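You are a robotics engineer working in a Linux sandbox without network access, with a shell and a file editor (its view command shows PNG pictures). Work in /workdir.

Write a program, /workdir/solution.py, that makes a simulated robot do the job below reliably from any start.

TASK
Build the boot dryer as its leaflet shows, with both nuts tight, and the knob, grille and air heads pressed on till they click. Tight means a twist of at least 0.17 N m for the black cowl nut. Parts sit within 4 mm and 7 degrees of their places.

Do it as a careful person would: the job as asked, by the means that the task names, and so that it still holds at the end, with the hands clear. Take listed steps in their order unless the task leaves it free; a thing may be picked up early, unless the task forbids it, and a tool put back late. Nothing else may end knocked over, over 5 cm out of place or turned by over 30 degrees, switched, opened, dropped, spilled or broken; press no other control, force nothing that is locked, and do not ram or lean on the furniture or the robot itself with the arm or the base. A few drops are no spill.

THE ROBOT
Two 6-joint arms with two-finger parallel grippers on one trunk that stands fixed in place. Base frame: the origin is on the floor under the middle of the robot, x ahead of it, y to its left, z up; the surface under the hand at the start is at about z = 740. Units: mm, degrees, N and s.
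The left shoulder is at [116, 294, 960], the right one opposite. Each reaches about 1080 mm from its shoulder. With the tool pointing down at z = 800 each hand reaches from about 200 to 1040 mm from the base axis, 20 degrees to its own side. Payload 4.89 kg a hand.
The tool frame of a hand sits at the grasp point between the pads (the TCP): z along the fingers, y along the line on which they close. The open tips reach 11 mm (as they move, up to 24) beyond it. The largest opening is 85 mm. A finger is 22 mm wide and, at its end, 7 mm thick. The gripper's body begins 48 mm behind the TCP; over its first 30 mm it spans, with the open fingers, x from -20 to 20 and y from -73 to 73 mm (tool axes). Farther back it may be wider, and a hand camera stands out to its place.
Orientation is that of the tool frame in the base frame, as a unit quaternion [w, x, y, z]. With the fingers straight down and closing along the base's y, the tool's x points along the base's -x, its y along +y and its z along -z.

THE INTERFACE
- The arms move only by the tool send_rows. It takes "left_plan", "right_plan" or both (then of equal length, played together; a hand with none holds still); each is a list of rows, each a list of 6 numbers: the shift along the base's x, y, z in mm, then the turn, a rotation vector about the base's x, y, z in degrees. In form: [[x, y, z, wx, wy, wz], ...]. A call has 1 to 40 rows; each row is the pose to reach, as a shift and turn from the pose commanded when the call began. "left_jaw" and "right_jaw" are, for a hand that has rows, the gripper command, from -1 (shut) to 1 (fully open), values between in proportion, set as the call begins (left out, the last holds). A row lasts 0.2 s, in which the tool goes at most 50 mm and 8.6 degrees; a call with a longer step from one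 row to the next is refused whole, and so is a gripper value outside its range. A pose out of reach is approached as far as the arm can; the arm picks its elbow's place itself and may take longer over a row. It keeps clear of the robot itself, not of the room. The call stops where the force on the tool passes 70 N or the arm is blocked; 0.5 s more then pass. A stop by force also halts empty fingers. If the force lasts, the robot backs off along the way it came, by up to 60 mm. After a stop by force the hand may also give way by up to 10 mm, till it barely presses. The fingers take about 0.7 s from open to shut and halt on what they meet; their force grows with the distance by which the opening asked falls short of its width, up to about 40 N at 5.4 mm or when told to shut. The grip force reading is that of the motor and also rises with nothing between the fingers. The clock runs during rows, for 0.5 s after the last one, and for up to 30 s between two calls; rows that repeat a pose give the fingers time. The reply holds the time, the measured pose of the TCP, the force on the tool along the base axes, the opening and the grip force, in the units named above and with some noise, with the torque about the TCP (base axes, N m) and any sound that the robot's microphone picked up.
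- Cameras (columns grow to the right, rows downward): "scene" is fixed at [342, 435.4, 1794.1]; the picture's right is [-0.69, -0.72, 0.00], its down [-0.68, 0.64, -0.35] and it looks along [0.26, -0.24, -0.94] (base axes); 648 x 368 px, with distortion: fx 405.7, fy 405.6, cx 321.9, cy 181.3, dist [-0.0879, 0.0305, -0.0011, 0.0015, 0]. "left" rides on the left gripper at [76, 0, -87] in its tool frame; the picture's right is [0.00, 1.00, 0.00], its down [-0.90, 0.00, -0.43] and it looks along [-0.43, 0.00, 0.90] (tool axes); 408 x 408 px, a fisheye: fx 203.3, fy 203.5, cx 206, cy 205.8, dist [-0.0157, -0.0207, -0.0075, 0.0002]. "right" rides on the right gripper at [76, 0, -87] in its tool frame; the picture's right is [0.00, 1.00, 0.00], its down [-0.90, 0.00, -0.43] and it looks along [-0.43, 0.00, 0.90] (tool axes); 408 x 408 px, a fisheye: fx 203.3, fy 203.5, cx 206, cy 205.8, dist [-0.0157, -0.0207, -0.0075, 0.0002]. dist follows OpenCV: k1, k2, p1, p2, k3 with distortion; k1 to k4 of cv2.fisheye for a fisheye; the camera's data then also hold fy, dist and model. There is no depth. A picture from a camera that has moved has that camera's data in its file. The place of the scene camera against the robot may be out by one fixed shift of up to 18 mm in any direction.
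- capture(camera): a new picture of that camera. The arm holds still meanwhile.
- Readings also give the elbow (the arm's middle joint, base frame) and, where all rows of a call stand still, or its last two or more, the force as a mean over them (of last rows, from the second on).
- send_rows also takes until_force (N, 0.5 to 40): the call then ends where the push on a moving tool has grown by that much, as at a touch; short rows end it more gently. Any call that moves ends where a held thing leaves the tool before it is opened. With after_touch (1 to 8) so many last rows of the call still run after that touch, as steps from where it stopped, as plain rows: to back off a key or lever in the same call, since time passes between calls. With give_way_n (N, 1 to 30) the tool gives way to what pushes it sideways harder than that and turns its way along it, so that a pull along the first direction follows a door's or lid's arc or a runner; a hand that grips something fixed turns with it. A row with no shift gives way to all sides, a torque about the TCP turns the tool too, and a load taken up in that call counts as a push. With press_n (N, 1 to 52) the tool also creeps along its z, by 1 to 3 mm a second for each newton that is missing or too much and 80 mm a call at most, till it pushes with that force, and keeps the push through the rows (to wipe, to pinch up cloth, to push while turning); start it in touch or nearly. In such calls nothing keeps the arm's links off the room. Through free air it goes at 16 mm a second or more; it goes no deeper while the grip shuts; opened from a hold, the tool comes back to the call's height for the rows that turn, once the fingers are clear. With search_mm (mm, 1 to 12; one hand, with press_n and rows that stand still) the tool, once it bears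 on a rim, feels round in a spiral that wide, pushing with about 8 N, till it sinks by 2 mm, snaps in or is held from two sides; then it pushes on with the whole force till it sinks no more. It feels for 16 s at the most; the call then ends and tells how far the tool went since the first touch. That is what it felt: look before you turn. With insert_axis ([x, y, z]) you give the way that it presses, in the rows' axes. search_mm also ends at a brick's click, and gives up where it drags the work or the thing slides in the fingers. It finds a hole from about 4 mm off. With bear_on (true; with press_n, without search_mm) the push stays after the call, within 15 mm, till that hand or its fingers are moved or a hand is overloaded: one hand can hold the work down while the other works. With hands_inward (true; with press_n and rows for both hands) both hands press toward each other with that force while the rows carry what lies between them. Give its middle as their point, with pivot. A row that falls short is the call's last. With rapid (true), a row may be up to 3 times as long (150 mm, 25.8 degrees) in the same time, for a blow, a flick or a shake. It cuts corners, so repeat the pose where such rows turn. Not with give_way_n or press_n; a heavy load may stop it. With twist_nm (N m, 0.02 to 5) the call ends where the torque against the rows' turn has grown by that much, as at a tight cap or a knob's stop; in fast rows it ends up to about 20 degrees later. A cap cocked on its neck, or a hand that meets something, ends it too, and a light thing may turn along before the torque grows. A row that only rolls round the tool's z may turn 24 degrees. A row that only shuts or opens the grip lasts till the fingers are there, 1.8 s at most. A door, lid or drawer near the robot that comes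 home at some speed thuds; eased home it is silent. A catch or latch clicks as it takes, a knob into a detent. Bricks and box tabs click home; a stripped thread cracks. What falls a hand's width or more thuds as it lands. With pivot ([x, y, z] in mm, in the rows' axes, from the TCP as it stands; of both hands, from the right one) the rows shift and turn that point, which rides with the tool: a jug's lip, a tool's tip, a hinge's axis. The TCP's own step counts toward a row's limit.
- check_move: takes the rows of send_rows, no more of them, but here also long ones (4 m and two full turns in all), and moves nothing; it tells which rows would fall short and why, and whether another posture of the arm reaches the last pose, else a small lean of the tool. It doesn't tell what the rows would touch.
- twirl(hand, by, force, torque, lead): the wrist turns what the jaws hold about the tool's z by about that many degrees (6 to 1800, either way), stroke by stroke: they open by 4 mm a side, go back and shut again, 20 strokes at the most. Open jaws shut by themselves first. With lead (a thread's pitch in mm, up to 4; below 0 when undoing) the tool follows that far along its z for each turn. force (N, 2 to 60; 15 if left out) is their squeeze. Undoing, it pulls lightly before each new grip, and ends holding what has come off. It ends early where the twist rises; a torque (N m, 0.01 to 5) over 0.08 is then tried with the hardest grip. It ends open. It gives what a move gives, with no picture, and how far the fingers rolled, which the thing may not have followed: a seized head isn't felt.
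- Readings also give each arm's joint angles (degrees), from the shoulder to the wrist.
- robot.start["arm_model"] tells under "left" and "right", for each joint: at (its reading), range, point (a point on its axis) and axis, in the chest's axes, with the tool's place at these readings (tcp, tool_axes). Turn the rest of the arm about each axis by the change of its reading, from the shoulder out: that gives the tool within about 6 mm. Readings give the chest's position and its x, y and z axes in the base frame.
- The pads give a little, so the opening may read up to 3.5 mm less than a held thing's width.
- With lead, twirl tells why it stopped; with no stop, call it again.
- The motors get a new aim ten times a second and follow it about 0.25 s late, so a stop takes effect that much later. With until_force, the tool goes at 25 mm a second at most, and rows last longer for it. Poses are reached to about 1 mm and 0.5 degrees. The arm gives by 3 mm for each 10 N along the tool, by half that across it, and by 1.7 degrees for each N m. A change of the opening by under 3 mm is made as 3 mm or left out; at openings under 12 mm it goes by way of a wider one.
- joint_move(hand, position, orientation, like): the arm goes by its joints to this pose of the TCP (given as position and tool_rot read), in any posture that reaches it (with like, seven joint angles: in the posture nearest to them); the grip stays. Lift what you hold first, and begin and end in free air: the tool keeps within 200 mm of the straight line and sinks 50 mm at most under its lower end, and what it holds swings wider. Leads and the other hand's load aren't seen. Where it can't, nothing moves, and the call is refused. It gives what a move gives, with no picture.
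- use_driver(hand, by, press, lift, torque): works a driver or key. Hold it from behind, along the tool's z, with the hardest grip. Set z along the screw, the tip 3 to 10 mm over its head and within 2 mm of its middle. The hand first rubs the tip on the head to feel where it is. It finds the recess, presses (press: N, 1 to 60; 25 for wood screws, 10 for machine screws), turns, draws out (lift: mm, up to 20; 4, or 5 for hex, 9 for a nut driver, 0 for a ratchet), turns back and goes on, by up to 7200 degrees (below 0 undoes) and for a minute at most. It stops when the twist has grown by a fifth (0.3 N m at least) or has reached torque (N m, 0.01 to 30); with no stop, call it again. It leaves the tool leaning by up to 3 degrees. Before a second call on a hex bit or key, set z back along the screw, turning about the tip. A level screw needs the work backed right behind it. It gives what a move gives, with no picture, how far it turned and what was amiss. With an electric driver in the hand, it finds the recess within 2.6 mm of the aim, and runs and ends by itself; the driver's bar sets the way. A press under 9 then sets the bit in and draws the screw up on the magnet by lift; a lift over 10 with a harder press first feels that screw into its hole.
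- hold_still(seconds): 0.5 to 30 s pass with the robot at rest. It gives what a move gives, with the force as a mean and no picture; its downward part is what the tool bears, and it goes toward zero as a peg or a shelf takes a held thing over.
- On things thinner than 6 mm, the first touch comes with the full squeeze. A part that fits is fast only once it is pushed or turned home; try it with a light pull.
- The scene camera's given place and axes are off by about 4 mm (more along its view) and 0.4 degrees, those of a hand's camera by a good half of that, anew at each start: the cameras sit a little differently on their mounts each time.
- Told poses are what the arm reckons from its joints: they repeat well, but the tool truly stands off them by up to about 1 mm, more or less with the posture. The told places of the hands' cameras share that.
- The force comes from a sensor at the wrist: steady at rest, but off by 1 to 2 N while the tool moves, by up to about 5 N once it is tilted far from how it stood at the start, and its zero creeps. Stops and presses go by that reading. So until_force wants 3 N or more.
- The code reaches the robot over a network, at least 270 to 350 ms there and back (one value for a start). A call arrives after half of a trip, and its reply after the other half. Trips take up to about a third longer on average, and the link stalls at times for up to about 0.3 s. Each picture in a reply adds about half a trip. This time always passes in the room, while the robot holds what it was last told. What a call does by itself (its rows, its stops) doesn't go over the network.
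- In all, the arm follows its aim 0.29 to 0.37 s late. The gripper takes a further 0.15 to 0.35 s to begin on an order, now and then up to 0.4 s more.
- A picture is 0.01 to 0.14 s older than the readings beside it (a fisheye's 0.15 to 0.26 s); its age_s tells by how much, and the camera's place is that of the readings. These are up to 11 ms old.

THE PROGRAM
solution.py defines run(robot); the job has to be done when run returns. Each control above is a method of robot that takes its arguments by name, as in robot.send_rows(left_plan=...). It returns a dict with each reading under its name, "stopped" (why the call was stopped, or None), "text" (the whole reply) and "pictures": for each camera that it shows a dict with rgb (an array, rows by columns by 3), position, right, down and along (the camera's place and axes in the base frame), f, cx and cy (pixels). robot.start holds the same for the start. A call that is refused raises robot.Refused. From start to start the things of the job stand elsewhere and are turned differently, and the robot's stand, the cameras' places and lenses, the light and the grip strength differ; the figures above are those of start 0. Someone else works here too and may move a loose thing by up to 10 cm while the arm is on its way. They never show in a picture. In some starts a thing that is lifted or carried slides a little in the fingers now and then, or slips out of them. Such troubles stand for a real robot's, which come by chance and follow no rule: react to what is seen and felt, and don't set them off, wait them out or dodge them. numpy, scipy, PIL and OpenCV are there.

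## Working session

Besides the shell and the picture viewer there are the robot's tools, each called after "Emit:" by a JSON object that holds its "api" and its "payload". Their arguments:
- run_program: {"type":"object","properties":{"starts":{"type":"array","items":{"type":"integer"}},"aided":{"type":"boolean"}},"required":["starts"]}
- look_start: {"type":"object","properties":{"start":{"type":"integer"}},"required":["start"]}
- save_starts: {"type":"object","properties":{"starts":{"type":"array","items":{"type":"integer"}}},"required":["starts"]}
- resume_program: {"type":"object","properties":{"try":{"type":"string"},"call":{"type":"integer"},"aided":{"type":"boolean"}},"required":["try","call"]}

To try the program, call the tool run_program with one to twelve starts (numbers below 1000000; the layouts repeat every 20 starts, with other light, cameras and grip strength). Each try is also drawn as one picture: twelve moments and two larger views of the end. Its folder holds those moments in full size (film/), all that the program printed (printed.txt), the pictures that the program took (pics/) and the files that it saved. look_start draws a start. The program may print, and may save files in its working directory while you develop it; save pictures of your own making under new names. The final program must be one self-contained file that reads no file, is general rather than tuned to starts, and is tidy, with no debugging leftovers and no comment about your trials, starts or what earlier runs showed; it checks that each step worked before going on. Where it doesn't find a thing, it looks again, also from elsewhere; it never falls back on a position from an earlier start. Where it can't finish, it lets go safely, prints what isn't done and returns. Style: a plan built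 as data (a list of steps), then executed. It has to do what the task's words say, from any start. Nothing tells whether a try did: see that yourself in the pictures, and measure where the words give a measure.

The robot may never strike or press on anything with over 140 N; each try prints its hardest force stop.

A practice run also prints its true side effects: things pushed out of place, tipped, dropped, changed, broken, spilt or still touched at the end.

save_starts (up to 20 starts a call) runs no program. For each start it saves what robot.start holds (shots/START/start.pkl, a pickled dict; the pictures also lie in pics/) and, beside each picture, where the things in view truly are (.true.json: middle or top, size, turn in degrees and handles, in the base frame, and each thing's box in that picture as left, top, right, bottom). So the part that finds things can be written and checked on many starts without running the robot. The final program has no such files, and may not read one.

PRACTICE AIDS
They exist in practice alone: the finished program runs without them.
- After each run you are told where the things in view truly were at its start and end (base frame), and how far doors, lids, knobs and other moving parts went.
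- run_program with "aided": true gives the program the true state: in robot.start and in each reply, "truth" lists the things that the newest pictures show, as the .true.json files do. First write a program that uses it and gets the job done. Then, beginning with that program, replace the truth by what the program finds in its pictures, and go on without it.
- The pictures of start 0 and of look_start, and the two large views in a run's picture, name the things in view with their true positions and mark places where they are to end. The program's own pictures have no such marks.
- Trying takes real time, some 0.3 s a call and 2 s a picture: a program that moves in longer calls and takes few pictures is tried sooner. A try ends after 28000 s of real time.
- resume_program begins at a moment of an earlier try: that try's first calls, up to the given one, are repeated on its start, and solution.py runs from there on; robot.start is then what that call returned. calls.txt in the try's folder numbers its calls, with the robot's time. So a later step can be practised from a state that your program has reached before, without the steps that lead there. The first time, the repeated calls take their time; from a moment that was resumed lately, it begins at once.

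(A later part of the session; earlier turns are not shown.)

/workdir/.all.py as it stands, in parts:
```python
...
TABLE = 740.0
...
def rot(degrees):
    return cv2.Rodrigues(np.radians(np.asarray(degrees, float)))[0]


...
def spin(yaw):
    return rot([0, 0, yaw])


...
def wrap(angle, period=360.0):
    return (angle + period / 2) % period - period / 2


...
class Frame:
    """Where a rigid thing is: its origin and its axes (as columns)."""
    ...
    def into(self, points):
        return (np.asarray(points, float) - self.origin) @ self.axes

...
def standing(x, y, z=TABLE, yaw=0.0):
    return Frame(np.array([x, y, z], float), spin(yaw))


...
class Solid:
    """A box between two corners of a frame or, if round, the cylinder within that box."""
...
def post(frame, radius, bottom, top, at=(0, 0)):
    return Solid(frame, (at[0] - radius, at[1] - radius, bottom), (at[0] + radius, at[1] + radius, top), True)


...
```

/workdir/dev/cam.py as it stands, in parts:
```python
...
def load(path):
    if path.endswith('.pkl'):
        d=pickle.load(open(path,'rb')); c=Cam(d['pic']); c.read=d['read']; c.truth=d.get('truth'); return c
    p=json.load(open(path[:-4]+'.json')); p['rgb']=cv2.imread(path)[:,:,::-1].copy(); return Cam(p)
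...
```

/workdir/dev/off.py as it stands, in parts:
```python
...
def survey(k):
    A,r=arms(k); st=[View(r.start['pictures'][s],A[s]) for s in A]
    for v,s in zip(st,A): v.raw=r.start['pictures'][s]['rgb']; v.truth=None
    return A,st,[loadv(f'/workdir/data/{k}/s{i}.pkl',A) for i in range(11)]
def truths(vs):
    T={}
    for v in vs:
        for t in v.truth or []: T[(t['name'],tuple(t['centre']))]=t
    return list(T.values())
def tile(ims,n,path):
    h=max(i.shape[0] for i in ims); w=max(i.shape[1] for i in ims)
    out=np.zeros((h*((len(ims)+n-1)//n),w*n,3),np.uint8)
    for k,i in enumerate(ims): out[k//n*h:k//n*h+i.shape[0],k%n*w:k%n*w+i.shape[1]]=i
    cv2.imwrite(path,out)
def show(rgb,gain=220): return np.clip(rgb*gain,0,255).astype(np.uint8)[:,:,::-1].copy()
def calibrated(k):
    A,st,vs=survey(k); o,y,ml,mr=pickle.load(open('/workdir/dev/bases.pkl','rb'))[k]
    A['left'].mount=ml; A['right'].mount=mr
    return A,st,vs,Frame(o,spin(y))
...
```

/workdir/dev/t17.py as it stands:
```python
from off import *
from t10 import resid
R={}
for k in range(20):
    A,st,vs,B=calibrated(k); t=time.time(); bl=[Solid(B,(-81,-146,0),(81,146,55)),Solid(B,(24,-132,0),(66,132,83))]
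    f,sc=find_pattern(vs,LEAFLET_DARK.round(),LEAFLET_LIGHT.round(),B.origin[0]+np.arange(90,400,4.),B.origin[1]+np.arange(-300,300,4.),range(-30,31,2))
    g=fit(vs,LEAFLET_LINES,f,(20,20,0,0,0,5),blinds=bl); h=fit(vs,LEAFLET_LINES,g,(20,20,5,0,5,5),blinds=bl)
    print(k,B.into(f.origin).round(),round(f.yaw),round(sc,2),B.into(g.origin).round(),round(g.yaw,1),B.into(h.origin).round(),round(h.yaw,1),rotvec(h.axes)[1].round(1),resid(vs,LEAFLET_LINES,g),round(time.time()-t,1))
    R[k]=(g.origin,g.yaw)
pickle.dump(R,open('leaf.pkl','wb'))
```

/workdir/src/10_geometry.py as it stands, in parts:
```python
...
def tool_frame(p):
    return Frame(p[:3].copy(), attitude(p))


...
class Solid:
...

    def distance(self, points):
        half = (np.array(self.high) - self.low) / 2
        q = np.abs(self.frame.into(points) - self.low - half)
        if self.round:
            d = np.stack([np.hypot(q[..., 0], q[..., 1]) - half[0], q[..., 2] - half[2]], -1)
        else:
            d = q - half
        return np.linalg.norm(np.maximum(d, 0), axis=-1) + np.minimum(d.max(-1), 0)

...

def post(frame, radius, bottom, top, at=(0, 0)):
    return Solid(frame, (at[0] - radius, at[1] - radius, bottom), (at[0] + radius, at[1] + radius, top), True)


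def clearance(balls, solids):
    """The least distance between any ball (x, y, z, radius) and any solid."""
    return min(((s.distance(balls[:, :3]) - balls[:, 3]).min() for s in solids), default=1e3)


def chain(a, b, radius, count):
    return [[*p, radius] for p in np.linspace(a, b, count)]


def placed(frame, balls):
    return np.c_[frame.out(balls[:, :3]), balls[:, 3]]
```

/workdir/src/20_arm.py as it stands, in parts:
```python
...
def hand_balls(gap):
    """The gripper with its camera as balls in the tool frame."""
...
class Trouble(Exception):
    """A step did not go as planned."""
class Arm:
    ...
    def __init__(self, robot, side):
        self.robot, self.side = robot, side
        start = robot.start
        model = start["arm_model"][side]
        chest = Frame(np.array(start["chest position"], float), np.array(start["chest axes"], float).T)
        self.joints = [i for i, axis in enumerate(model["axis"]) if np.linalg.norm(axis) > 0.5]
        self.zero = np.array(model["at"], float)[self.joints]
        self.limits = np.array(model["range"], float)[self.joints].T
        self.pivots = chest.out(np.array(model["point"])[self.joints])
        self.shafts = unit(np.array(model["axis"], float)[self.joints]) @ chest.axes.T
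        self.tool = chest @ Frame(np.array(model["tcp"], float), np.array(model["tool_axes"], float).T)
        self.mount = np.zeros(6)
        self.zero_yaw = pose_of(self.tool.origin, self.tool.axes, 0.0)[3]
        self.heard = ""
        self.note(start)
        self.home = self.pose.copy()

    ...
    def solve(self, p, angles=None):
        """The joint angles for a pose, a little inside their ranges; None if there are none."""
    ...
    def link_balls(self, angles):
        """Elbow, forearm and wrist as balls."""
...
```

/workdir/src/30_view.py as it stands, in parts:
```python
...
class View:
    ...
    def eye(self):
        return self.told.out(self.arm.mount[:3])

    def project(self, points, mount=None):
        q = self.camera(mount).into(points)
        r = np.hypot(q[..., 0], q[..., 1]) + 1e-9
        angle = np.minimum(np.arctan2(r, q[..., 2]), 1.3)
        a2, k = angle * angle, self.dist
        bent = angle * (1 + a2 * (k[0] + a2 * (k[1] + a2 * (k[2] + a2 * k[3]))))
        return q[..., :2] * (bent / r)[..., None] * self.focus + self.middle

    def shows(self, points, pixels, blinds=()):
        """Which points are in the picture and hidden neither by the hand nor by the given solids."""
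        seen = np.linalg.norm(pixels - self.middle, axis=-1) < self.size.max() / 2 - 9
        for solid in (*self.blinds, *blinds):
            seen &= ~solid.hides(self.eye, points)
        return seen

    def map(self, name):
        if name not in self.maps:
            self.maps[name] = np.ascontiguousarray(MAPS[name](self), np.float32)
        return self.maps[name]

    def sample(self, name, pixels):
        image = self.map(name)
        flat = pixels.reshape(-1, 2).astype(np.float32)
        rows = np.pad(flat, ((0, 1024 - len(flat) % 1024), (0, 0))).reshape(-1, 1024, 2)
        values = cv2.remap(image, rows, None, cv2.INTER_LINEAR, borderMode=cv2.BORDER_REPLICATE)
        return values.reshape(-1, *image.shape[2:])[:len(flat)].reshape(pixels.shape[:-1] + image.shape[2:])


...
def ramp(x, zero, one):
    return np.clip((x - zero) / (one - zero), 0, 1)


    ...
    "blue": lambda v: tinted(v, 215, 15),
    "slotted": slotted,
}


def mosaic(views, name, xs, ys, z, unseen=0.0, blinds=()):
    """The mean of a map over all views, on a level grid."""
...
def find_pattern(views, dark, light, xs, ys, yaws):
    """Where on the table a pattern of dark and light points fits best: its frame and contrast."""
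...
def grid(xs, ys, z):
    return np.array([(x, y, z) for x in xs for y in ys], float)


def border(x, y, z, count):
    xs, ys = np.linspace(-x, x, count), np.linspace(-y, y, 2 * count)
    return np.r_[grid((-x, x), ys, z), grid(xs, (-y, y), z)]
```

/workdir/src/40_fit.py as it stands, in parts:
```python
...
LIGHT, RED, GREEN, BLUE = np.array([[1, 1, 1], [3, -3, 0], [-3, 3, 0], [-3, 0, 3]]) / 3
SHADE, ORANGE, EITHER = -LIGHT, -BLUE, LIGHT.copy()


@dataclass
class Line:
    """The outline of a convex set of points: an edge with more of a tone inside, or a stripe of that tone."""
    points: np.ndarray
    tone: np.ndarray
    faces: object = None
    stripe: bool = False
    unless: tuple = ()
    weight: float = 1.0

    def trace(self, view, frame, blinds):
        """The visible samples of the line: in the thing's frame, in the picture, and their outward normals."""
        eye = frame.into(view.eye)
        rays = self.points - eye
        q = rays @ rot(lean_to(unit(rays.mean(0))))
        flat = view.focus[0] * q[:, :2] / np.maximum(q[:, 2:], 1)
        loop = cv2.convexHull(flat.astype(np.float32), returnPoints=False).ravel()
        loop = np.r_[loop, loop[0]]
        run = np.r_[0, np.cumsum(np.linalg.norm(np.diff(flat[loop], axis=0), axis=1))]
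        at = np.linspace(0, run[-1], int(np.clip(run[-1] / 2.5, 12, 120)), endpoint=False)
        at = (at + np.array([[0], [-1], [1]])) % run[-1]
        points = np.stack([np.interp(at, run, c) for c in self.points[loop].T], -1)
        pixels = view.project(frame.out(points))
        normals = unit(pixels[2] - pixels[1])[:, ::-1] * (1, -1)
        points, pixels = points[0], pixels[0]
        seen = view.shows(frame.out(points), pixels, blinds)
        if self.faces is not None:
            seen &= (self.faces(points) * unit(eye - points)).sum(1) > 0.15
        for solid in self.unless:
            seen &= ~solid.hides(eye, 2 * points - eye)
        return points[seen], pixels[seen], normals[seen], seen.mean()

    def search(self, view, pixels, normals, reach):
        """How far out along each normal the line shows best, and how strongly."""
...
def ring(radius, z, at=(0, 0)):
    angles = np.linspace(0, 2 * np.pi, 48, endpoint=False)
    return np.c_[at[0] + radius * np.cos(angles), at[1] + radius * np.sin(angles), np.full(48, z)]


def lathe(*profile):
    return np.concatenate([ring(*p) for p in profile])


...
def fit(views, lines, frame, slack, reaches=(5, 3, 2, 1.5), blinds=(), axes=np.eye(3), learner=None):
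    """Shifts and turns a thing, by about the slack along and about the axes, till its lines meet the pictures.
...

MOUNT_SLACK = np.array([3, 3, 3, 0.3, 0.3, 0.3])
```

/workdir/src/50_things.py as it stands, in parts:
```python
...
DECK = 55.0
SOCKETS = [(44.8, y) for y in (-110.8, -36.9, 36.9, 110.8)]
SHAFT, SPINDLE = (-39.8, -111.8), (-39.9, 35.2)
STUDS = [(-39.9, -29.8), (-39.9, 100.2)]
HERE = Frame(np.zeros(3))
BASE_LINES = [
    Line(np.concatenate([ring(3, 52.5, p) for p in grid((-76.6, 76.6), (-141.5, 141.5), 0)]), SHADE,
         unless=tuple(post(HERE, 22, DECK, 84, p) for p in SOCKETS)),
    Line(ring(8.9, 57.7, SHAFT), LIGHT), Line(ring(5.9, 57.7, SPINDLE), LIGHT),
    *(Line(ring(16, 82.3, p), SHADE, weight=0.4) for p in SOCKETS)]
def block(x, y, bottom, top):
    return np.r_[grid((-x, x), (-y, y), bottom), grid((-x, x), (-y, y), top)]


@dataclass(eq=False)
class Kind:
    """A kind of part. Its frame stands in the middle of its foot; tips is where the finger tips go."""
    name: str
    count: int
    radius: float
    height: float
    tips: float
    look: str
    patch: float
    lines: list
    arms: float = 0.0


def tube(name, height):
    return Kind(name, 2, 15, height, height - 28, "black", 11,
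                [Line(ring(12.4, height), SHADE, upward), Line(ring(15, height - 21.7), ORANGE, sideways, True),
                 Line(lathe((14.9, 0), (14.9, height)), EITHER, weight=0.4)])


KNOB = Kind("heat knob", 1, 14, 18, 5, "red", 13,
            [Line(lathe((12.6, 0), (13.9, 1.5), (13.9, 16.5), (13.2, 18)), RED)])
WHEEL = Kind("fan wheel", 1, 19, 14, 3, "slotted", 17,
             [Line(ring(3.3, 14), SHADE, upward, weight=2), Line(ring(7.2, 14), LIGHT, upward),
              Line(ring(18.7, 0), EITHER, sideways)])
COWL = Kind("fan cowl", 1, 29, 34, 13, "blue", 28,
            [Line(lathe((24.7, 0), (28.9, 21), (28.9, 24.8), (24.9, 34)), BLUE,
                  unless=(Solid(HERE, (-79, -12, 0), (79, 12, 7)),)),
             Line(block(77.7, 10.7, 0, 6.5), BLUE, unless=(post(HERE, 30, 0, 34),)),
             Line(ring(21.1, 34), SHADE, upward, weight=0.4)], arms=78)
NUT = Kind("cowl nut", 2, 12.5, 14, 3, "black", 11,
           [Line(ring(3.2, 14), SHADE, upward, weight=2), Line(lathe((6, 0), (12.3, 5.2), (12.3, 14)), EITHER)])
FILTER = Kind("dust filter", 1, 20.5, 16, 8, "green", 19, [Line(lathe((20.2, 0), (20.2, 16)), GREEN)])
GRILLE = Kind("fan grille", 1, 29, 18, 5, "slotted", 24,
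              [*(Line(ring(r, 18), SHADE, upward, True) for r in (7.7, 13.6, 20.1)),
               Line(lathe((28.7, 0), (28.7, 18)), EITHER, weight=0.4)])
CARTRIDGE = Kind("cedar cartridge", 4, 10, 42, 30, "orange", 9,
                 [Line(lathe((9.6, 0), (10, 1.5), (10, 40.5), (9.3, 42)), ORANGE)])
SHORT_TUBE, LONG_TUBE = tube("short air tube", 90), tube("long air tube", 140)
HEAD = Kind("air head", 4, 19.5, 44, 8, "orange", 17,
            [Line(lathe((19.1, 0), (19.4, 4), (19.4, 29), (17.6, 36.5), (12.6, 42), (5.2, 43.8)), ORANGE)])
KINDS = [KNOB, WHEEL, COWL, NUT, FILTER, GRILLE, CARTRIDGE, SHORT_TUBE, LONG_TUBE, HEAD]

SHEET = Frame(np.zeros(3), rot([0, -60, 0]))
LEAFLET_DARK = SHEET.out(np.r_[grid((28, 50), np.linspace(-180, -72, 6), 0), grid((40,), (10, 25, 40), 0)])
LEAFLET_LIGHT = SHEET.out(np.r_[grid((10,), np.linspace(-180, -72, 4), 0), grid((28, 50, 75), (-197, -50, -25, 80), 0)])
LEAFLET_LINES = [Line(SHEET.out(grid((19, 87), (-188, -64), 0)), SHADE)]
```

```bash
cd /workdir && python - <<'E'
p='src/40_fit.py'; s=open(p).read()
s=s.replace('''    faces: object = None
    stripe: bool = False
''','''    look: str = None
    faces: object = None
    stripe: bool = False
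''')
s=s.replace('''MOUNT_SLACK = np.array([3, 3, 3, 0.3, 0.3, 0.3])
''','''def match(views, lines, frame, blinds=(), reach=1.5):
    """How well the pictures bear out a thing in this frame, from 0 to 1, and how much of it they show."""
    good = shown = 1e-6
    for view in views:
        nearness = min(1, 300 / np.linalg.norm(frame.origin - view.eye)) ** 2
        for line in lines:
            _, pixels, normals, share = line.trace(view, frame, blinds)
            if len(pixels):
                offsets, strength = line.search(view, pixels, normals, reach + 1)
                marks = ramp(strength, 0.015, 0.06) * ramp(np.abs(offsets), 1.2 * reach, 0.5 * reach)
                if line.look:
                    marks *= view.sample(line.look, pixels - 2.5 * normals)
                good += nearness * share * line.weight * marks.mean()
                shown += nearness * share * line.weight
    return good / (shown + 0.02), shown / sum(line.weight for line in lines)
''').replace('''@dataclass
class Line:''','''MOUNT_SLACK = np.array([3, 3, 3, 0.3, 0.3, 0.3])


@dataclass
class Line:''').replace("LIGHT.copy()\n\n\nMOUNT","LIGHT.copy()\nMOUNT")
open(p,'w').write(s)
p='src/50_things.py'; s=open(p).read()
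a=s.index('def tube('); b=s.index('KINDS =')
s=s[:a]+'''def tube(name, height):
    return Kind(name, 2, 15, height, height - 28, "black", 11,
                [Line(ring(12.4, height), SHADE, "black", upward),
                 Line(ring(15, height - 21.7), ORANGE, None, sideways, True),
                 Line(lathe((14.9, 0), (14.9, height)), EITHER, weight=0.4)])


KNOB = Kind("heat knob", 1, 14, 18, 5, "red", 13,
            [Line(lathe((12.6, 0), (13.9, 1.5), (13.9, 16.5), (13.2, 18)), RED, "red")])
WHEEL = Kind("fan wheel", 1, 19, 14, 3, "slotted", 17,
             [Line(ring(3.3, 14), SHADE, None, upward), Line(ring(7.2, 14), LIGHT, "slotted", upward),
              Line(ring(18.7, 0), EITHER, "slotted", sideways)])
COWL = Kind("fan cowl", 1, 29, 34, 13, "blue", 28,
            [Line(lathe((24.7, 0), (28.9, 21), (28.9, 24.8), (24.9, 34)), BLUE, "blue",
                  unless=(Solid(HERE, (-79, -12, 0), (79, 12, 7)),)),
             Line(block(77.7, 10.7, 0, 6.5), BLUE, "blue", unless=(post(HERE, 30, 0, 34),)),
             Line(ring(21.1, 34), SHADE, None, upward, weight=0.3)], arms=78)
NUT = Kind("cowl nut", 2, 12.5, 14, 3, "black", 11,
           [Line(ring(3.2, 14), SHADE, "black", upward),
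            Line(lathe((6, 0), (12.3, 5.2), (12.3, 14)), EITHER, "black")])
FILTER = Kind("dust filter", 1, 20.5, 16, 8, "green", 19, [Line(lathe((20.2, 0), (20.2, 16)), GREEN, "green")])
GRILLE = Kind("fan grille", 1, 29, 18, 5, "slotted", 24,
              [*(Line(ring(r, 18), SHADE, "slotted", upward, True) for r in (7.7, 13.6, 20.1)),
               Line(lathe((28.7, 0), (28.7, 18)), EITHER, weight=0.4)])
CARTRIDGE = Kind("cedar cartridge", 4, 10, 42, 30, "orange", 9,
                 [Line(lathe((9.6, 0), (10, 1.5), (10, 40.5), (9.3, 42)), ORANGE, "orange")])
SHORT_TUBE, LONG_TUBE = tube("short air tube", 90), tube("long air tube", 140)
HEAD = Kind("air head", 4, 19.5, 44, 8, "orange", 17,
            [Line(lathe((19.1, 0), (19.4, 4), (19.4, 29), (17.6, 36.5), (12.6, 42), (5.2, 43.8)), ORANGE, "orange")])
'''+s[b:]
s=s.replace("rot([0, -60, 0])","rot([0, -58, 0])")
open(p,'w').write(s)
E
cd dev; python t17.py | head -3; cat >> off.py <<'E'
def scene(k):
    A,st,vs,B=calibrated(k); o,y=pickle.load(open('/workdir/dev/leaf.pkl','rb'))[k]; Lf=Frame(o,spin(y))
    bl=[Solid(B,(-81,-146,0),(81,146,55)),Solid(B,(24,-132,0),(66,132,83)),Solid(Lf@SHEET,(0,-212,-3),(320,212,1))]
    return A,st,vs,B,Lf,bl
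E
cat > t18.py <<'E'
from off import *
def disc(r): 
    n=int(r+1); a=np.hypot(*np.mgrid[-n:n+1,-n:n+1]); d=np.clip(r+.5-a,0,1); return d/d.sum()
def blobs(layer,r,count):
    inner=ndimage.convolve(layer,disc(r)); big=ndimage.convolve(layer,disc(r+4)); share=(r/(r+4))**2
    s=inner-.7*(big-share*inner)/(1-share)
    pk=np.argwhere((s==ndimage.maximum_filter(s,5))&(s>.12)); return sorted(((s[i,j],i,j) for i,j in pk),reverse=True)[:count]
out=[]
for k in map(int,sys.argv[2:]):
    A,st,vs,B,Lf,bl=scene(k); T=truths(vs); t=time.time()
    xs=B.origin[0]+np.arange(-272,420,4.); ys=B.origin[1]+np.arange(-520,440,4.)
    for kind in KINDS:
        lay=mosaic(vs,kind.look,xs,ys,740+kind.height-(6 if kind is HEAD else 0),blinds=bl)
        for s,i,j in blobs(lay,kind.patch/4,kind.count+6):
            f=standing(xs[i],ys[j]); V=sorted([v for v in vs if v.shows(f.out([[0,0,kind.height]]),v.project(f.out([[0,0,kind.height]])),bl)[0]],key=lambda v:np.linalg.norm(v.eye-f.origin))[:5]
            if kind.arms: f=max((standing(xs[i],ys[j],740,y) for y in range(0,180,12)),key=lambda g:match(V[:2],kind.lines[1:2],g,bl,4)[0])
            f=fit(V,kind.lines,f,(8,8,0,0,0,8*bool(kind.arms)),(3,2,1.5),bl); m,sh=match(V,kind.lines,f,bl)
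            near=min(T,key=lambda t:np.linalg.norm(f.origin[:2]-t['centre'][:2])); d=f.origin[:2]-near['centre'][:2]
            ok=kind.name in near['name'] and np.linalg.norm(d)<6
            out.append((k,kind.name,ok,s,m,sh,f.origin[:2],d,near['name'],B.into(f.origin)[:2]))
    print(k,round(time.time()-t,1),end='; ')
pickle.dump(out,open(sys.argv[1],'wb'))
E
cat > t19.py <<'E'
from off import *
O=pickle.load(open('/tmp/c1','rb'))+pickle.load(open('/tmp/c2','rb'))
for kind in KINDS:
    t=[o for o in O if o[1]==kind.name and o[2]]; f=sorted([o for o in O if o[1]==kind.name and not o[2]],key=lambda o:-o[4])
    if kind is HEAD: t+= [o for o in f if o[4]>.7]; f=[o for o in f if o[4]<=.7]
    d=np.array([o[7] for o in t if o[2]])
    print(kind.name,len(t),'/',20*kind.count,'blob min %.2f'%min(o[3] for o in t),'match',np.sort([o[4] for o in t])[[0,1,len(t)//2]].round(2),'shown %.2f'%min(o[5] for o in t),'err',d.mean(0).round(1),abs(d).max(0).round(1))
    print('     false',[(o[0],round(float(o[3]),2),round(float(o[4]),2),o[8][:9] if np.linalg.norm(o[7])<35 else tuple(o[9].astype(int).tolist())) for o in f[:5]])
E
export OMP_NUM_THREADS=1; (python t18.py /tmp/c1 $(seq 0 9) & python t18.py /tmp/c2 $(seq 10 19); wait); echo; python t19.py
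```

```text
0 [154. -43.   0.] -16 1.0 [152. -39.   0.] -15.2 [152. -39.   1.] -15.2 0.2 0.13/0.16/0.40 1.7
1 [142.  20.   0.] 4 1.0 [139.  22.   0.] 3.3 [138.  22.   1.] 3.2 -0.0 0.18/0.19/0.44 1.6
2 [174. -16.  -0.] -4 1.0 [173. -14.  -0.] -4.9 [173. -14.   1.] -5.0 0.8 0.20/0.19/0.49 1.7
0 7.3; 1 6.5; 2 6.7; 3 6.6; 4 6.7; 5 6.5; 6 6.5; 7 6.4; 8 6.4; 9 6.5; 10 7.1; 11 6.4; 12 6.8; 13 7.0; 14 6.7; 15 6.5; 16 6.5; 17 6.4; 18 6.5; 19 6.7; 
heat knob 20 / 20 blob min 0.54 match [0.57 0.75 0.95] shown 0.94 err [-0.3 -0.3] [1.2 1.2]
     false []
fan wheel 20 / 20 blob min 0.65 match [0.63 0.77 0.95] shown 1.22 err [-0.3 -0.3] [2.4 1.7]
     false [(15, 0.55, 0.7, 'fan grill'), (15, 0.56, 0.65, 'fan grill'), (2, 0.59, 0.62, 'fan grill'), (12, 0.59, 0.6, 'fan grill'), (5, 0.58, 0.58, 'fan grill')]
fan cowl 20 / 20 blob min 0.47 match [0.84 0.84 0.89] shown 0.83 err [-0.3 -0.3] [1.8 0.9]
     false [(6, 0.37, 0.27, 'fan cowl'), (12, 0.34, 0.23, 'fan cowl'), (18, 0.35, 0.2, 'fan cowl'), (0, 0.34, 0.2, (-174, 218)), (15, 0.39, 0.19, 'fan cowl')]
cowl nut 40 / 40 blob min 0.62 match [0.38 0.6  0.88] shown 0.91 err [-0.2 -0.1] [1.6 1.4]
     false [(2, 0.64, 0.47, (-103, -421)), (1, 0.66, 0.46, (-102, -420)), (7, 0.63, 0.45, (-103, -421)), (11, 0.64, 0.45, (-103, -421)), (5, 0.64, 0.45, (-103, -420))]
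dust filter 20 / 20 blob min 0.64 match [0.72 0.72 0.88] shown 0.92 err [-0.4 -0. ] [2.1 1.4]
     false []
fan grille 20 / 20 blob min 0.49 match [0.49 0.5  0.69] shown 1.65 err [-0.2 -0.2] [2.1 1.5]
     false [(6, 0.74, 0.39, 'fan wheel'), (17, 0.73, 0.39, 'fan wheel'), (12, 0.72, 0.38, 'fan wheel'), (11, 0.75, 0.37, 'fan wheel'), (7, 0.69, 0.37, 'fan wheel')]
cedar cartridge 80 / 80 blob min 0.62 match [0.59 0.7  0.94] shown 0.91 err [-0.2 -0.1] [2.1 1.6]
     false [(1, 0.64, 0.52, 'air head'), (5, 0.65, 0.49, (-192, 271)), (4, 0.68, 0.49, (-84, -359)), (6, 0.66, 0.48, (80, -211)), (17, 0.65, 0.48, 'air head')]
short air tube 40 / 40 blob min 0.72 match [0.77 0.79 0.9 ] shown 0.43 err [ 0.1 -0.3] [2.2 1.7]
     false [(16, 0.52, 0.45, (45, -112)), (17, 0.52, 0.44, (44, -113)), (11, 0.51, 0.44, (45, -112)), (12, 0.51, 0.44, (45, -112)), (5, 0.48, 0.43, (44, -111))]
long air tube 40 / 40 blob min 0.67 match [0.68 0.77 0.91] shown 0.43 err [0.2 0.1] [2.5 1.5]
     false [(12, 0.55, 0.36, (232, 58)), (11, 0.53, 0.36, (239, 60)), (17, 0.6, 0.36, (245, 61)), (6, 0.58, 0.35, (223, 81)), (9, 0.49, 0.35, (214, 40))]
air head 77 / 80 blob min 0.60 match [0.7  0.81 0.91] shown 0.61 err [-0.4 -0.5] [1.7 1.9]
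     false [(8, 0.78, 0.66, (-183, -238)), (8, 0.74, 0.65, (-39, -258)), (4, 0.51, 0.55, (122, 353)), (5, 0.52, 0.46, (-104, -501)), (13, 0.48, 0.45, (-104, -502))]
```

```bash
cd /workdir/dev && cat > t20.py <<'E'
from off import *
O=pickle.load(open('/tmp/c1','rb'))+pickle.load(open('/tmp/c2','rb'))
ims=[]
for kind in (KNOB,HEAD,CARTRIDGE,FILTER,NUT,WHEEL,GRILLE):
    t=sorted([o for o in O if o[1]==kind.name and (o[2] or (kind is HEAD and o[4]>.54))],key=lambda o:o[4])
    for o in t[:1+(kind is HEAD)]:
        A,st,vs,B,Lf,bl=scene(o[0]); f=standing(*o[6]); V=sorted([v for v in vs if v.shows(f.out([[0,0,kind.height]]),v.project(f.out([[0,0,kind.height]])),bl)[0]],key=lambda v:np.linalg.norm(v.eye-f.origin))[:5]
        print(kind.name,o[0],[round(float(match([v],kind.lines,f,bl)[0]),2) for v in V])
        for v in V[:3]:
            c=v.project(f.out([0,0,kind.height/2])); im=cv2.getRectSubPix(show(v.rgb,230),(60,60),tuple(map(float,c))); m=cv2.getRectSubPix(v.map(kind.look),(60,60),tuple(map(float,c)))
            ims.append(cv2.resize(np.hstack([im,np.dstack([m*255]*3).astype(np.uint8)]),None,fx=3,fy=3,interpolation=cv2.INTER_CUBIC))
        while len(ims)%3: ims.append(ims[-1]*0)
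tile(ims,3,'/workdir/pics/a.png')
H={}
for k in range(20):
    A,st,vs,B,Lf,bl=scene(k)
    for kind in (KNOB,HEAD,CARTRIDGE,FILTER):
        for o in [o for o in O if o[0]==k and o[1]==kind.name and o[4]>.54]:
            p=np.array([[*o[6],740+kind.height]])
            for v in vs:
                if v.shows(p,v.project(p),bl)[0] and np.linalg.norm(v.eye-p)<450: h=v.sample('hsv',v.project(p))[0]; H.setdefault(kind.name,[]).append([wrap(h[0]),h[1],h[2]])
for n,h in H.items(): print(n,np.percentile(h,(2,10,50,90,98),axis=0).T.round(2).tolist())
E
python t20.py
```

```text
heat knob 9 [0.86, 0.0, 0.33, 0.89, 0.74]
air head 4 [0.93, 0.41, 0.08, 0.0]
air head 8 [0.28, 0.97, 0.8, 0.18, 0.97]
cedar cartridge 8 [0.2, 0.96, 0.07, 0.96, 0.94]
dust filter 8 [0.63, 0.56, 0.6, 0.97, 0.73]
cowl nut 8 [0.19, 0.22, 0.98, 0.06, 0.35]
fan wheel 8 [0.08, 0.98, 0.88]
fan grille 1 [0.51, 0.69, 0.46, 0.31, 0.36]
heat knob [[-139.1, 0.85, 1.93, 2.6, 2.85], [0.16, 0.56, 0.7, 0.72, 0.73], [0.47, 0.68, 0.84, 0.91, 1.0]]
air head [[18.89, 19.92, 21.76, 22.7, 23.11], [0.55, 0.6, 0.75, 0.78, 0.8], [0.77, 0.87, 1.05, 1.16, 1.22]]
cedar cartridge [[19.98, 21.08, 22.54, 23.79, 24.22], [0.37, 0.43, 0.52, 0.55, 0.56], [0.62, 0.73, 0.87, 0.97, 1.02]]
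dust filter [[126.19, 126.78, 128.19, 129.45, 130.54], [0.51, 0.51, 0.52, 0.53, 0.55], [0.54, 0.61, 0.7, 0.74, 0.78]]
```

View /workdir/pics/a.png

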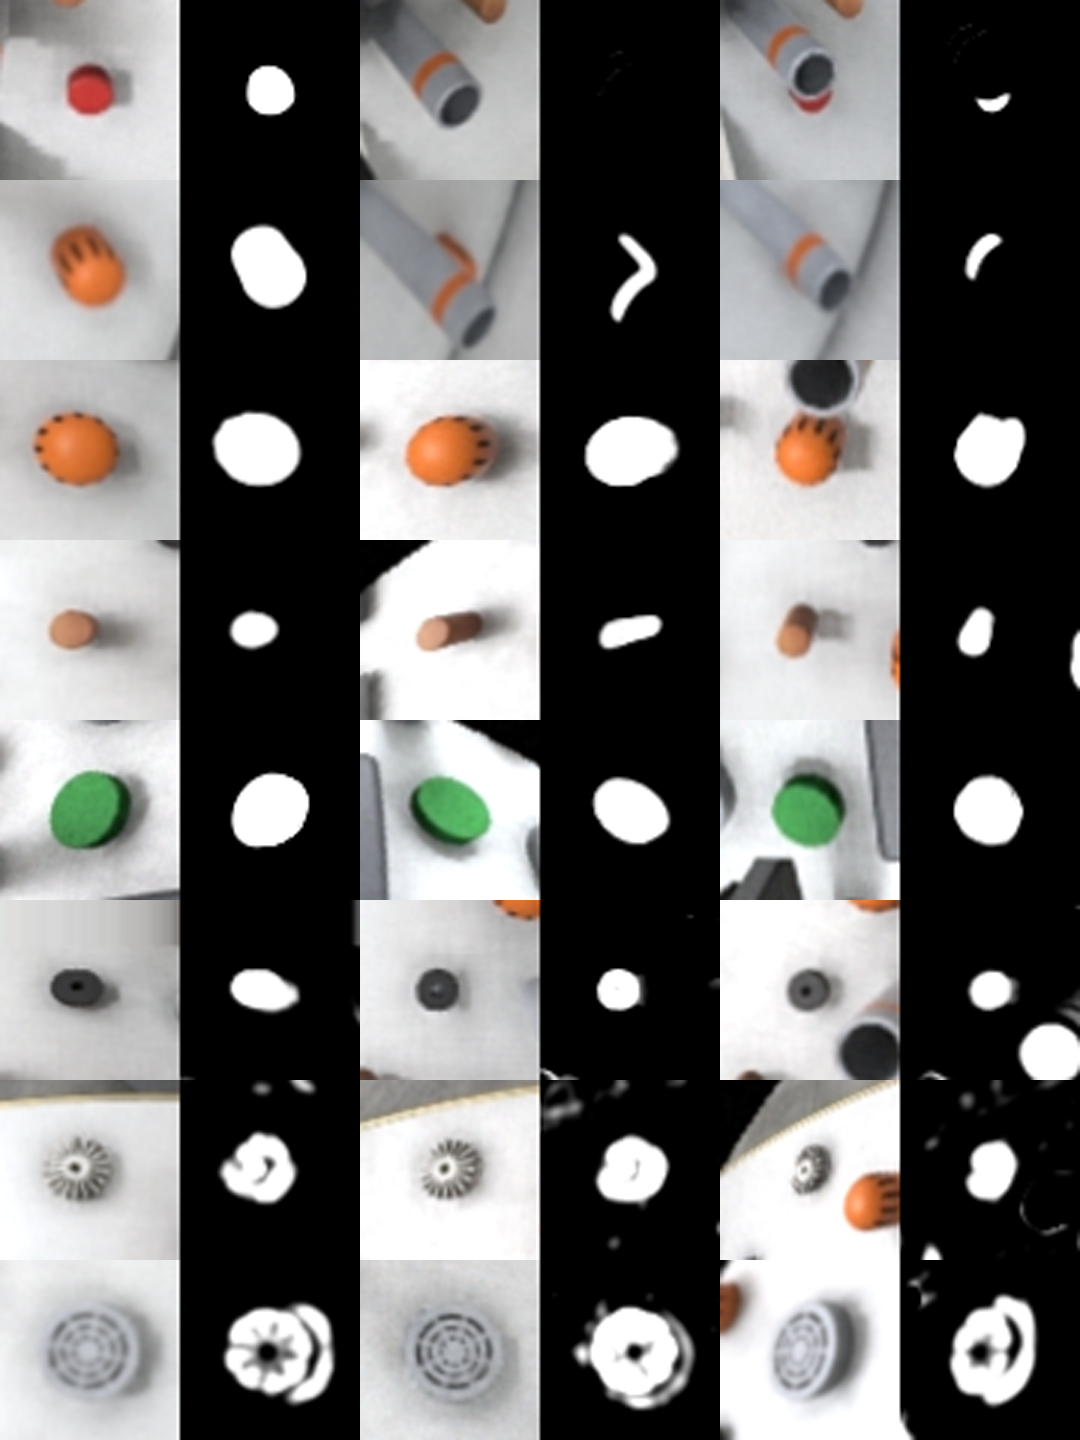

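```bash
cd /workdir && python - <<'E'
p='src/10_geometry.py'; s=open(p).read()
s=s.replace('''    def distance(self, points):
        half''','''    def __post_init__(self):
        self.middle = self.frame.out((np.array(self.high) + self.low) / 2)
        self.size = math.dist(self.high, self.low) / 2

    def distance(self, points):
        half''')
s=s.replace('''def post(frame''','''def in_the_way(solids, eye, point, radius):
    """The solids that may hide some of a ball from the eye."""
    ray = point - eye
    return [s for s in solids if math.dist(s.middle, eye + ray * min(1, max(0, (s.middle - eye) @ ray / (ray @ ray))))
            < s.size + radius]


def post(frame''')
open(p,'w').write(s)
p='src/40_fit.py'; s=open(p).read()
s=s.replace('''        seen = view.shows(frame.out(points), pixels, blinds)
''','''        middle = points.mean(0)
        blinds = in_the_way(blinds, view.eye, frame.out(middle), np.linalg.norm(points - middle, axis=1).max())
        seen = view.shows(frame.out(points), pixels, blinds)
''')
open(p,'w').write(s)
p='src/20_arm.py'; s=open(p).read()
s=s.replace('''        self.heard = ""
''','''        self.heard = ""
        self.load = None
''')
open(p,'w').write(s)
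p='src/50_things.py'; s=open(p).read()
s=s.replace("KINDS = [KNOB, WHEEL, COWL, NUT, FILTER, GRILLE, CARTRIDGE, SHORT_TUBE, LONG_TUBE, HEAD]","KINDS = [LONG_TUBE, SHORT_TUBE, HEAD, CARTRIDGE, COWL, FILTER, KNOB, WHEEL, GRILLE, NUT]")
s=s.replace('''[*(Line(ring(r, 18), SHADE, "slotted", upward, True) for r in (7.7, 13.6, 20.1)),''','''[*(Line(ring(r, 18), SHADE, None, upward, True, weight=w) for r, w in ((7.7, 0.4), (13.6, 0.7), (20.1, 1.5))),''')
s=s.replace('''42, 30, "orange"''','''42, 32, "orange"''')
s+='''

@dataclass(eq=False)
class Part:
    kind: Kind
    frame: Frame
    seated: bool = False

    @property
    def middle(self):
        return self.frame.out([0, 0, self.kind.height / 2])

    def solids(self):
        kind = self.kind
        bar = [Solid(self.frame, (-kind.arms, -11, 0), (kind.arms, 11, 6.5))] if kind.arms else []
        return [post(self.frame, kind.radius, 0, kind.height), *bar]

    def balls(self):
        kind = self.kind
        points = lathe(*((kind.radius, z) for z in np.linspace(0, kind.height, 4)))[::4]
        if kind.arms:
            points = np.r_[points, grid(np.linspace(-kind.arms, kind.arms, 11), (-11, 11), 0)]
        return placed(self.frame, np.c_[points, np.zeros(len(points))])
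'''
open(p,'w').write(s)
E
cat > src/60_bench.py <<'E'
# ------------------------------------------------------------------ what is known of the table

CELL = 4.0


def disc(radius):
    n = int(radius + 1)
    weights = np.clip(radius + 0.5 - np.hypot(*np.mgrid[-n:n + 1, -n:n + 1]), 0, 1)
    return weights / weights.sum()


def blobs(layer, radius, count):
    """The cells round which a layer is high within this radius and low beyond it, the clearest first."""
    inner, outer = (cv2.filter2D(layer, -1, disc(r)) for r in (radius, radius + 4))
    share = (radius / (radius + 4)) ** 2
    score = inner - 0.7 * (outer - share * inner) / (1 - share)
    cells = np.argwhere((score == ndimage.maximum_filter(score, 5)) & (score > 0.2))
    return cells[np.argsort(-score[tuple(cells.T)])][:count]


def nearest(views, point, blinds, count=5):
    """The closest views that show this point."""
    point = point[None]
    showing = [v for v in views if v.shows(point, v.project(point), in_the_way(blinds, v.eye, point[0], 0))[0]]
    return sorted(showing, key=lambda v: math.dist(v.eye, point[0]))[:count]


def find_base(views, around, span):
    dark = np.r_[border(70, 135, DECK, 6), grid((-20, 20), np.linspace(-100, 100, 6), DECK)]
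    xs, ys = (c + np.arange(-span, span, CELL) for c in around[:2])
    frame, contrast = find_pattern(views, dark, border(92, 157, DECK, 8), xs, ys, range(-45, 46, 3))
    return frame if contrast > 0.4 else None


class Bench:
    """The table with its edges and walls, the things that stay where they are, and the kit's parts."""

    def __init__(self, base):
        self.base = base
        self.xs = self.ys = None
        self.walls, self.leaflet, self.clutter, self.parts = [], [], [], []

    def base_solids(self):
        return [Solid(self.base, (-80, -145, 0), (80, 145, DECK)),
                *(post(self.base, 20.5, DECK, 83, p) for p in SOCKETS),
                *(post(self.base, 3.5, DECK, 77, p) for p in (SHAFT, SPINDLE, *STUDS))]

    def blinds(self, *but):
        return self.base_solids() + self.leaflet + [s for p in self.parts if p not in but for s in p.solids()]

    def solids(self, *but):
        return self.blinds(*but) + self.clutter

    def loose(self, kind=None):
        return [p for p in self.parts if not p.seated and kind in (None, p.kind)]

    def missing(self, kind):
        return kind.count - sum(p.kind is kind for p in self.parts)

    def measure_base(self, views, learner):
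        """Places the base exactly, and with it the learner's camera on its mount."""
        base = find_base(views, self.base.origin, 60) or self.base
        base = fit(views, BASE_LINES[:1], base, (20, 20, 0, 0, 0, 5), (10, 6, 4))
        self.base = fit(views, BASE_LINES, base, (20, 20, 1, 0, 0, 5), (4, 3, 2, 1.5, 1.5), learner=learner)
        if match(views, BASE_LINES[:1], self.base)[0] < 0.5:
            raise Trouble("the base is not seen clearly")

    def measure_room(self, views):
        """Finds the leaflet, the table's front edge and the walls at its back and left."""
        x, y = self.base.origin[:2]
        frame, contrast = find_pattern(views, LEAFLET_DARK.round(), LEAFLET_LIGHT.round(), x + np.arange(90, 400, CELL),
                                       y + np.arange(-300, 300, CELL), range(-30, 31, 2))
        if contrast < 0.55:
            raise Trouble("the leaflet is not seen clearly")
        frame = fit(views, LEAFLET_LINES, frame, (20, 20, 0, 0, 0, 5), blinds=self.base_solids())
        self.leaflet = [Solid(frame @ SHEET, (-3, -214, -170), (325, 214, 2))]
        xs, ys = x + np.arange(-500, 560, CELL), y + np.arange(-540, 640, CELL)
        light = mosaic(views, "light", xs, ys, TABLE, blinds=self.blinds())
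        light = np.ma.masked_less(light, 0.05)
        along = np.ma.median(light[:, ys < y + 380], 1).filled(1)
        across = np.ma.median(light[np.abs(xs - x) < 240], 0).filled(1)
        front = xs[np.argmax(np.gradient(along) * (xs < x - 100))]
        back = xs[np.argmax((ndimage.grey_closing(along, 15) - along) * (xs > frame.origin[0] + 190))] - 10
        left = ys[np.argmax((ndimage.grey_closing(across, 9) - across) * (ys > y + 200))]
        self.xs, self.ys = xs[(xs > front) & (xs < back)], ys[ys < left]
        self.walls = [Solid(HERE, (back, -2000, 0), (3000, 2000, 3000)), Solid(HERE, (-1000, left, 0), (3000, 3000, 3000)),
                      Solid(HERE, (x + 100, -2000, 0), (3000, ys[0], TABLE + 290))]

    def measure_clutter(self, views):
        """Marks whatever else lies on the table as low obstacles."""
        blinds = self.blinds()
        marked = mosaic(views, "marked", self.xs, self.ys, TABLE + 12, blinds=blinds) > 0.6
        points = np.stack(np.meshgrid(self.xs, self.ys, [TABLE + 12], indexing="ij"), -1)[:, :, 0]
        for solid in blinds + self.walls:
            marked &= solid.distance(points) > 22
        labels, _ = ndimage.label(ndimage.binary_opening(marked, np.ones((3, 3))))
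        self.clutter = [Solid(HERE, (self.xs[i.start] - 6, self.ys[j.start] - 6, TABLE),
                              (self.xs[i.stop - 1] + 6, self.ys[j.stop - 1] + 6, TABLE + 32))
                        for i, j in ndimage.find_objects(labels)]

    def measure(self, part, views, reaches=(3, 2, 1.5)):
        """Fits a part as it rests: its new frame, how well that matches, and how much of it is shown."""
        kind, blinds = part.kind, self.blinds(part)
        views = nearest(views, part.middle, ())
        slack = (8, 8, 0, 0, 0, 8 * bool(kind.arms or part.frame.tilt > 8))
        frame = fit(views, kind.lines, part.frame, slack, reaches, blinds)
        return (frame, *match(views, kind.lines, frame, blinds))

    def overlaps(self, part):
        points = placed(part.frame, np.array(chain((0, 0, 3), (0, 0, part.kind.height - 3), 0, 4)))
        return clearance(points, self.blinds()) < min(3, part.kind.radius / 2)

    def find(self, kind, views):
        """Looks for the missing parts of a kind, standing on the table."""
        blinds = self.blinds()
        layer = mosaic(views, kind.look, self.xs, self.ys, TABLE + kind.height - 3 * (kind is HEAD), blinds=blinds)
        found = []
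        for i, j in blobs(layer, kind.patch / CELL, self.missing(kind) + 6):
            frames = [standing(self.xs[i], self.ys[j], TABLE, yaw) for yaw in range(0, 180, 12 if kind.arms else 180)]
            close = nearest(views, frames[0].out([0, 0, kind.height + 2]), blinds)
            part = Part(kind, max(frames, key=lambda f: match(close[:2], kind.lines, f, blinds, 4)[0]))
            part.frame, score, shown = self.measure(part, close)
            if score > 0.55 and shown > 0.15:
                found.append((score, part))
        for _, part in sorted(found, key=lambda f: -f[0]):
            if self.missing(kind) and not self.overlaps(part):
                self.parts.append(part)

    def update(self, views):
        """Follows the loose parts that the views show, forgets those that are gone and looks for the missing."""
        for part in self.loose():
            frame, score, shown = self.measure(part, views)
            if shown > 0.3 and score < 0.35:
                self.parts.remove(part)
            elif shown > 0.3 and score > 0.55:
                part.frame = frame
        for kind in KINDS:
            if self.missing(kind):
                self.find(kind, views)
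        return not any(self.missing(kind) for kind in KINDS)

    def room(self, arm, poses, gap, margin, but=(), hold=None):
        """By how much the arm, with what it holds, clears the walls and, beyond a margin, all things in these poses."""
        hand = hand_balls(round(gap))
        if hold:
            hand = np.r_[hand, hold.balls()]
        balls, angles = [], None
        for p in poses:
            angles = arm.solve(p, angles)
            if angles is None:
                return -1e3
            balls += [placed(tool_frame(p), hand), arm.link_balls(angles) + (0, 0, 0, 6)]
        balls = np.concatenate(balls)
        if (balls[:, 2] - balls[:, 3]).min() < TABLE + 1:
            return -1e3
        return min(clearance(balls, self.solids(*but)) - margin, clearance(balls, self.walls))
E
python - <<'E'
p='/workdir/src/30_view.py'; s=open(p).read()
s=s.replace('''    "slotted": slotted,
''','''    "slotted": slotted,
    "marked": lambda v: np.maximum(v.map("dark"), ramp(v.map("hsv")[..., 1], 0.15, 0.3)),
''')
open(p,'w').write(s)
E
cat > dev/t21.py <<'E'
from off import *
R={}
for k in map(int,sys.argv[1:]):
    A,st,vs=survey(k); T=truths(vs); t=time.time(); vs=vs[2:]
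    b=Bench(find_base(st,np.array([600,150.]),400)); b.measure_base(vs,A['left']); b.measure_room(vs); t1=time.time(); ok=b.update(vs); t2=time.time(); b.measure_clutter(vs)
    o=b.base.origin; e=[]
    for p in b.parts:
        d=min([np.linalg.norm(p.frame.origin[:2]-x['centre'][:2]) for x in T if p.kind.name in x['name']]); 
        if p.kind is not HEAD or d<10: e.append(d)
    sc=[(round(float(b.measure(p,vs)[1]),2),p.kind.name) for p in b.parts]
    print(k,ok,len(b.parts),'edges',round(b.xs[0]-o[0]),round(b.xs[-1]-o[0]),round(b.ys[-1]-o[1]),'err %.1f'%max(e),sorted(sc)[:2],'clutter',[tuple((c.middle-o)[:2].astype(int).tolist()) for c in b.clutter],round(t1-t,1),round(t2-t1,1),round(time.time()-t2,1),flush=True)
E
cd dev; export OMP_NUM_THREADS=1; (python t21.py $(seq 0 9) >/tmp/o1 & python t21.py $(seq 10 19) > /tmp/o2; wait); cat /tmp/o1 /tmp/o2
```

```text
0 False 18 edges -268 420 440 err 1.8 [(0.81, 'heat knob'), (0.86, 'cowl nut')] clutter [(-206, -492), (-162, -422), (-156, -400), (-122, -496), (-114, -400), (-110, -424), (16, -506), (60, -408)] 3.7 15.1 2.3
1 True 19 edges -268 424 440 err 1.8 [(0.65, 'cowl nut'), (0.72, 'fan grille')] clutter [(-204, -494), (-134, -414), (-158, -424), (-122, -494), (16, -506), (-30, -400), (62, -408)] 3.5 15.1 2.5
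2 True 19 edges -268 428 440 err 1.7 [(0.73, 'fan wheel'), (0.8, 'dust filter')] clutter [(-204, -492), (-160, -424), (-134, -400), (-122, -494), (-108, -422), (16, -506), (62, -412), (398, 213)] 3.6 15.7 2.4
3 True 19 edges -268 420 440 err 1.2 [(0.83, 'fan grille'), (0.88, 'cedar cartridge')] clutter [(-204, -492), (-134, -400), (-158, -424), (-122, -494), (-108, -422), (15, -506), (61, -408)] 3.2 13.9 2.3
4 False 18 edges -268 544 440 err 2.0 [(0.72, 'cowl nut'), (0.77, 'cedar cartridge')] clutter [(-204, -494), (-160, -424), (-156, -400), (-122, -496), (-122, -400), (-108, -422), (18, -506), (62, -408), (418, 410), (420, 264)] 3.4 16.8 2.7
5 True 19 edges -268 420 440 err 1.8 [(0.72, 'dust filter'), (0.75, 'cowl nut')] clutter [(-204, -492), (-160, -424), (-134, -400), (-122, -494), (-110, -422), (16, -506), (62, -410)] 3.1 14.0 2.3
6 True 19 edges -268 424 440 err 2.5 [(0.81, 'cowl nut'), (0.86, 'dust filter')] clutter [(-204, -492), (-134, -398), (-158, -424), (-122, -496), (-110, -424), (16, -506), (8, 172), (62, -410)] 3.4 14.3 2.3
7 False 18 edges -268 416 440 err 2.4 [(0.8, 'cowl nut'), (0.85, 'dust filter')] clutter [(-204, -492), (-136, -400), (-162, -424), (-122, -492), (-110, -424), (16, -506), (-34, -400), (62, -410), (388, 416)] 3.3 14.3 2.2
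8 True 19 edges -268 420 440 err 1.7 [(0.72, 'dust filter'), (0.83, 'cowl nut')] clutter [(-204, -492), (-162, -400), (-158, -424), (-122, -494), (-116, -398), (-110, -424), (16, -504), (62, -406)] 3.3 14.1 2.2
9 True 19 edges -268 420 440 err 1.5 [(0.75, 'cowl nut'), (0.84, 'fan grille')] clutter [(-204, -492), (-136, -400), (-160, -424), (-122, -494), (-110, -422), (16, -506), (-38, -396), (24, 171), (62, -408)] 3.2 14.2 2.3
10 True 19 edges -268 420 440 err 2.6 [(0.75, 'dust filter'), (0.85, 'cedar cartridge')] clutter [(-204, -492), (-162, -424), (-134, -400), (-122, -494), (-110, -424), (16, -506), (62, -410)] 3.6 15.6 2.4
11 True 19 edges -268 424 440 err 1.9 [(0.76, 'cowl nut'), (0.8, 'fan grille')] clutter [(-204, -494), (-160, -424), (-132, -400), (-122, -494), (-110, -424), (16, -506), (62, -410), (396, 284), (396, 414)] 3.3 15.0 2.6
12 True 19 edges -268 420 440 err 1.7 [(0.81, 'cowl nut'), (0.86, 'fan grille')] clutter [(-204, -492), (-162, -424), (-134, -400), (-122, -494), (-110, -424), (16, -506), (62, -410)] 3.6 15.4 2.5
13 True 19 edges -268 424 440 err 1.1 [(0.81, 'cowl nut'), (0.81, 'fan grille')] clutter [(-204, -494), (-160, -424), (-146, -400), (-122, -496), (-110, -424), (16, -506), (62, -410)] 3.2 14.3 2.5
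14 True 19 edges -268 420 440 err 2.9 [(0.74, 'fan wheel'), (0.8, 'cowl nut')] clutter [(-204, -492), (-162, -424), (-158, -400), (-122, -494), (-110, -426), (-104, -400), (16, -506), (60, -410)] 3.5 14.6 2.1
15 True 19 edges -268 420 440 err 1.2 [(0.77, 'cowl nut'), (0.82, 'cedar cartridge')] clutter [(-204, -492), (-134, -400), (-158, -424), (-122, -494), (-108, -424), (16, -506), (62, -410), (390, 160)] 3.3 13.4 2.2
16 True 19 edges -268 420 440 err 3.4 [(0.84, 'fan cowl'), (0.84, 'short air tube')] clutter [(-204, -492), (-158, -424), (-122, -494), (-126, -400), (-108, -426), (16, -506), (62, -410)] 3.3 14.3 2.2
17 True 19 edges -268 420 440 err 2.0 [(0.87, 'short air tube'), (0.89, 'cowl nut')] clutter [(-204, -492), (-134, -400), (-158, -424), (-122, -496), (-110, -424), (16, -506), (62, -410), (390, 268)] 3.3 14.0 2.4
18 True 19 edges -268 440 440 err 1.5 [(0.75, 'fan grille'), (0.81, 'cowl nut')] clutter [(-204, -492), (-134, -400), (-158, -424), (-120, -494), (-108, -424), (16, -506), (62, -410), (390, 290), (410, 406)] 3.2 14.4 2.3
19 True 19 edges -268 424 440 err 1.1 [(0.8, 'cowl nut'), (0.88, 'fan cowl')] clutter [(-204, -494), (-134, -400), (-158, -424), (-122, -494), (-108, -424), (16, -506), (62, -410)] 3.4 14.7 2.3
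```

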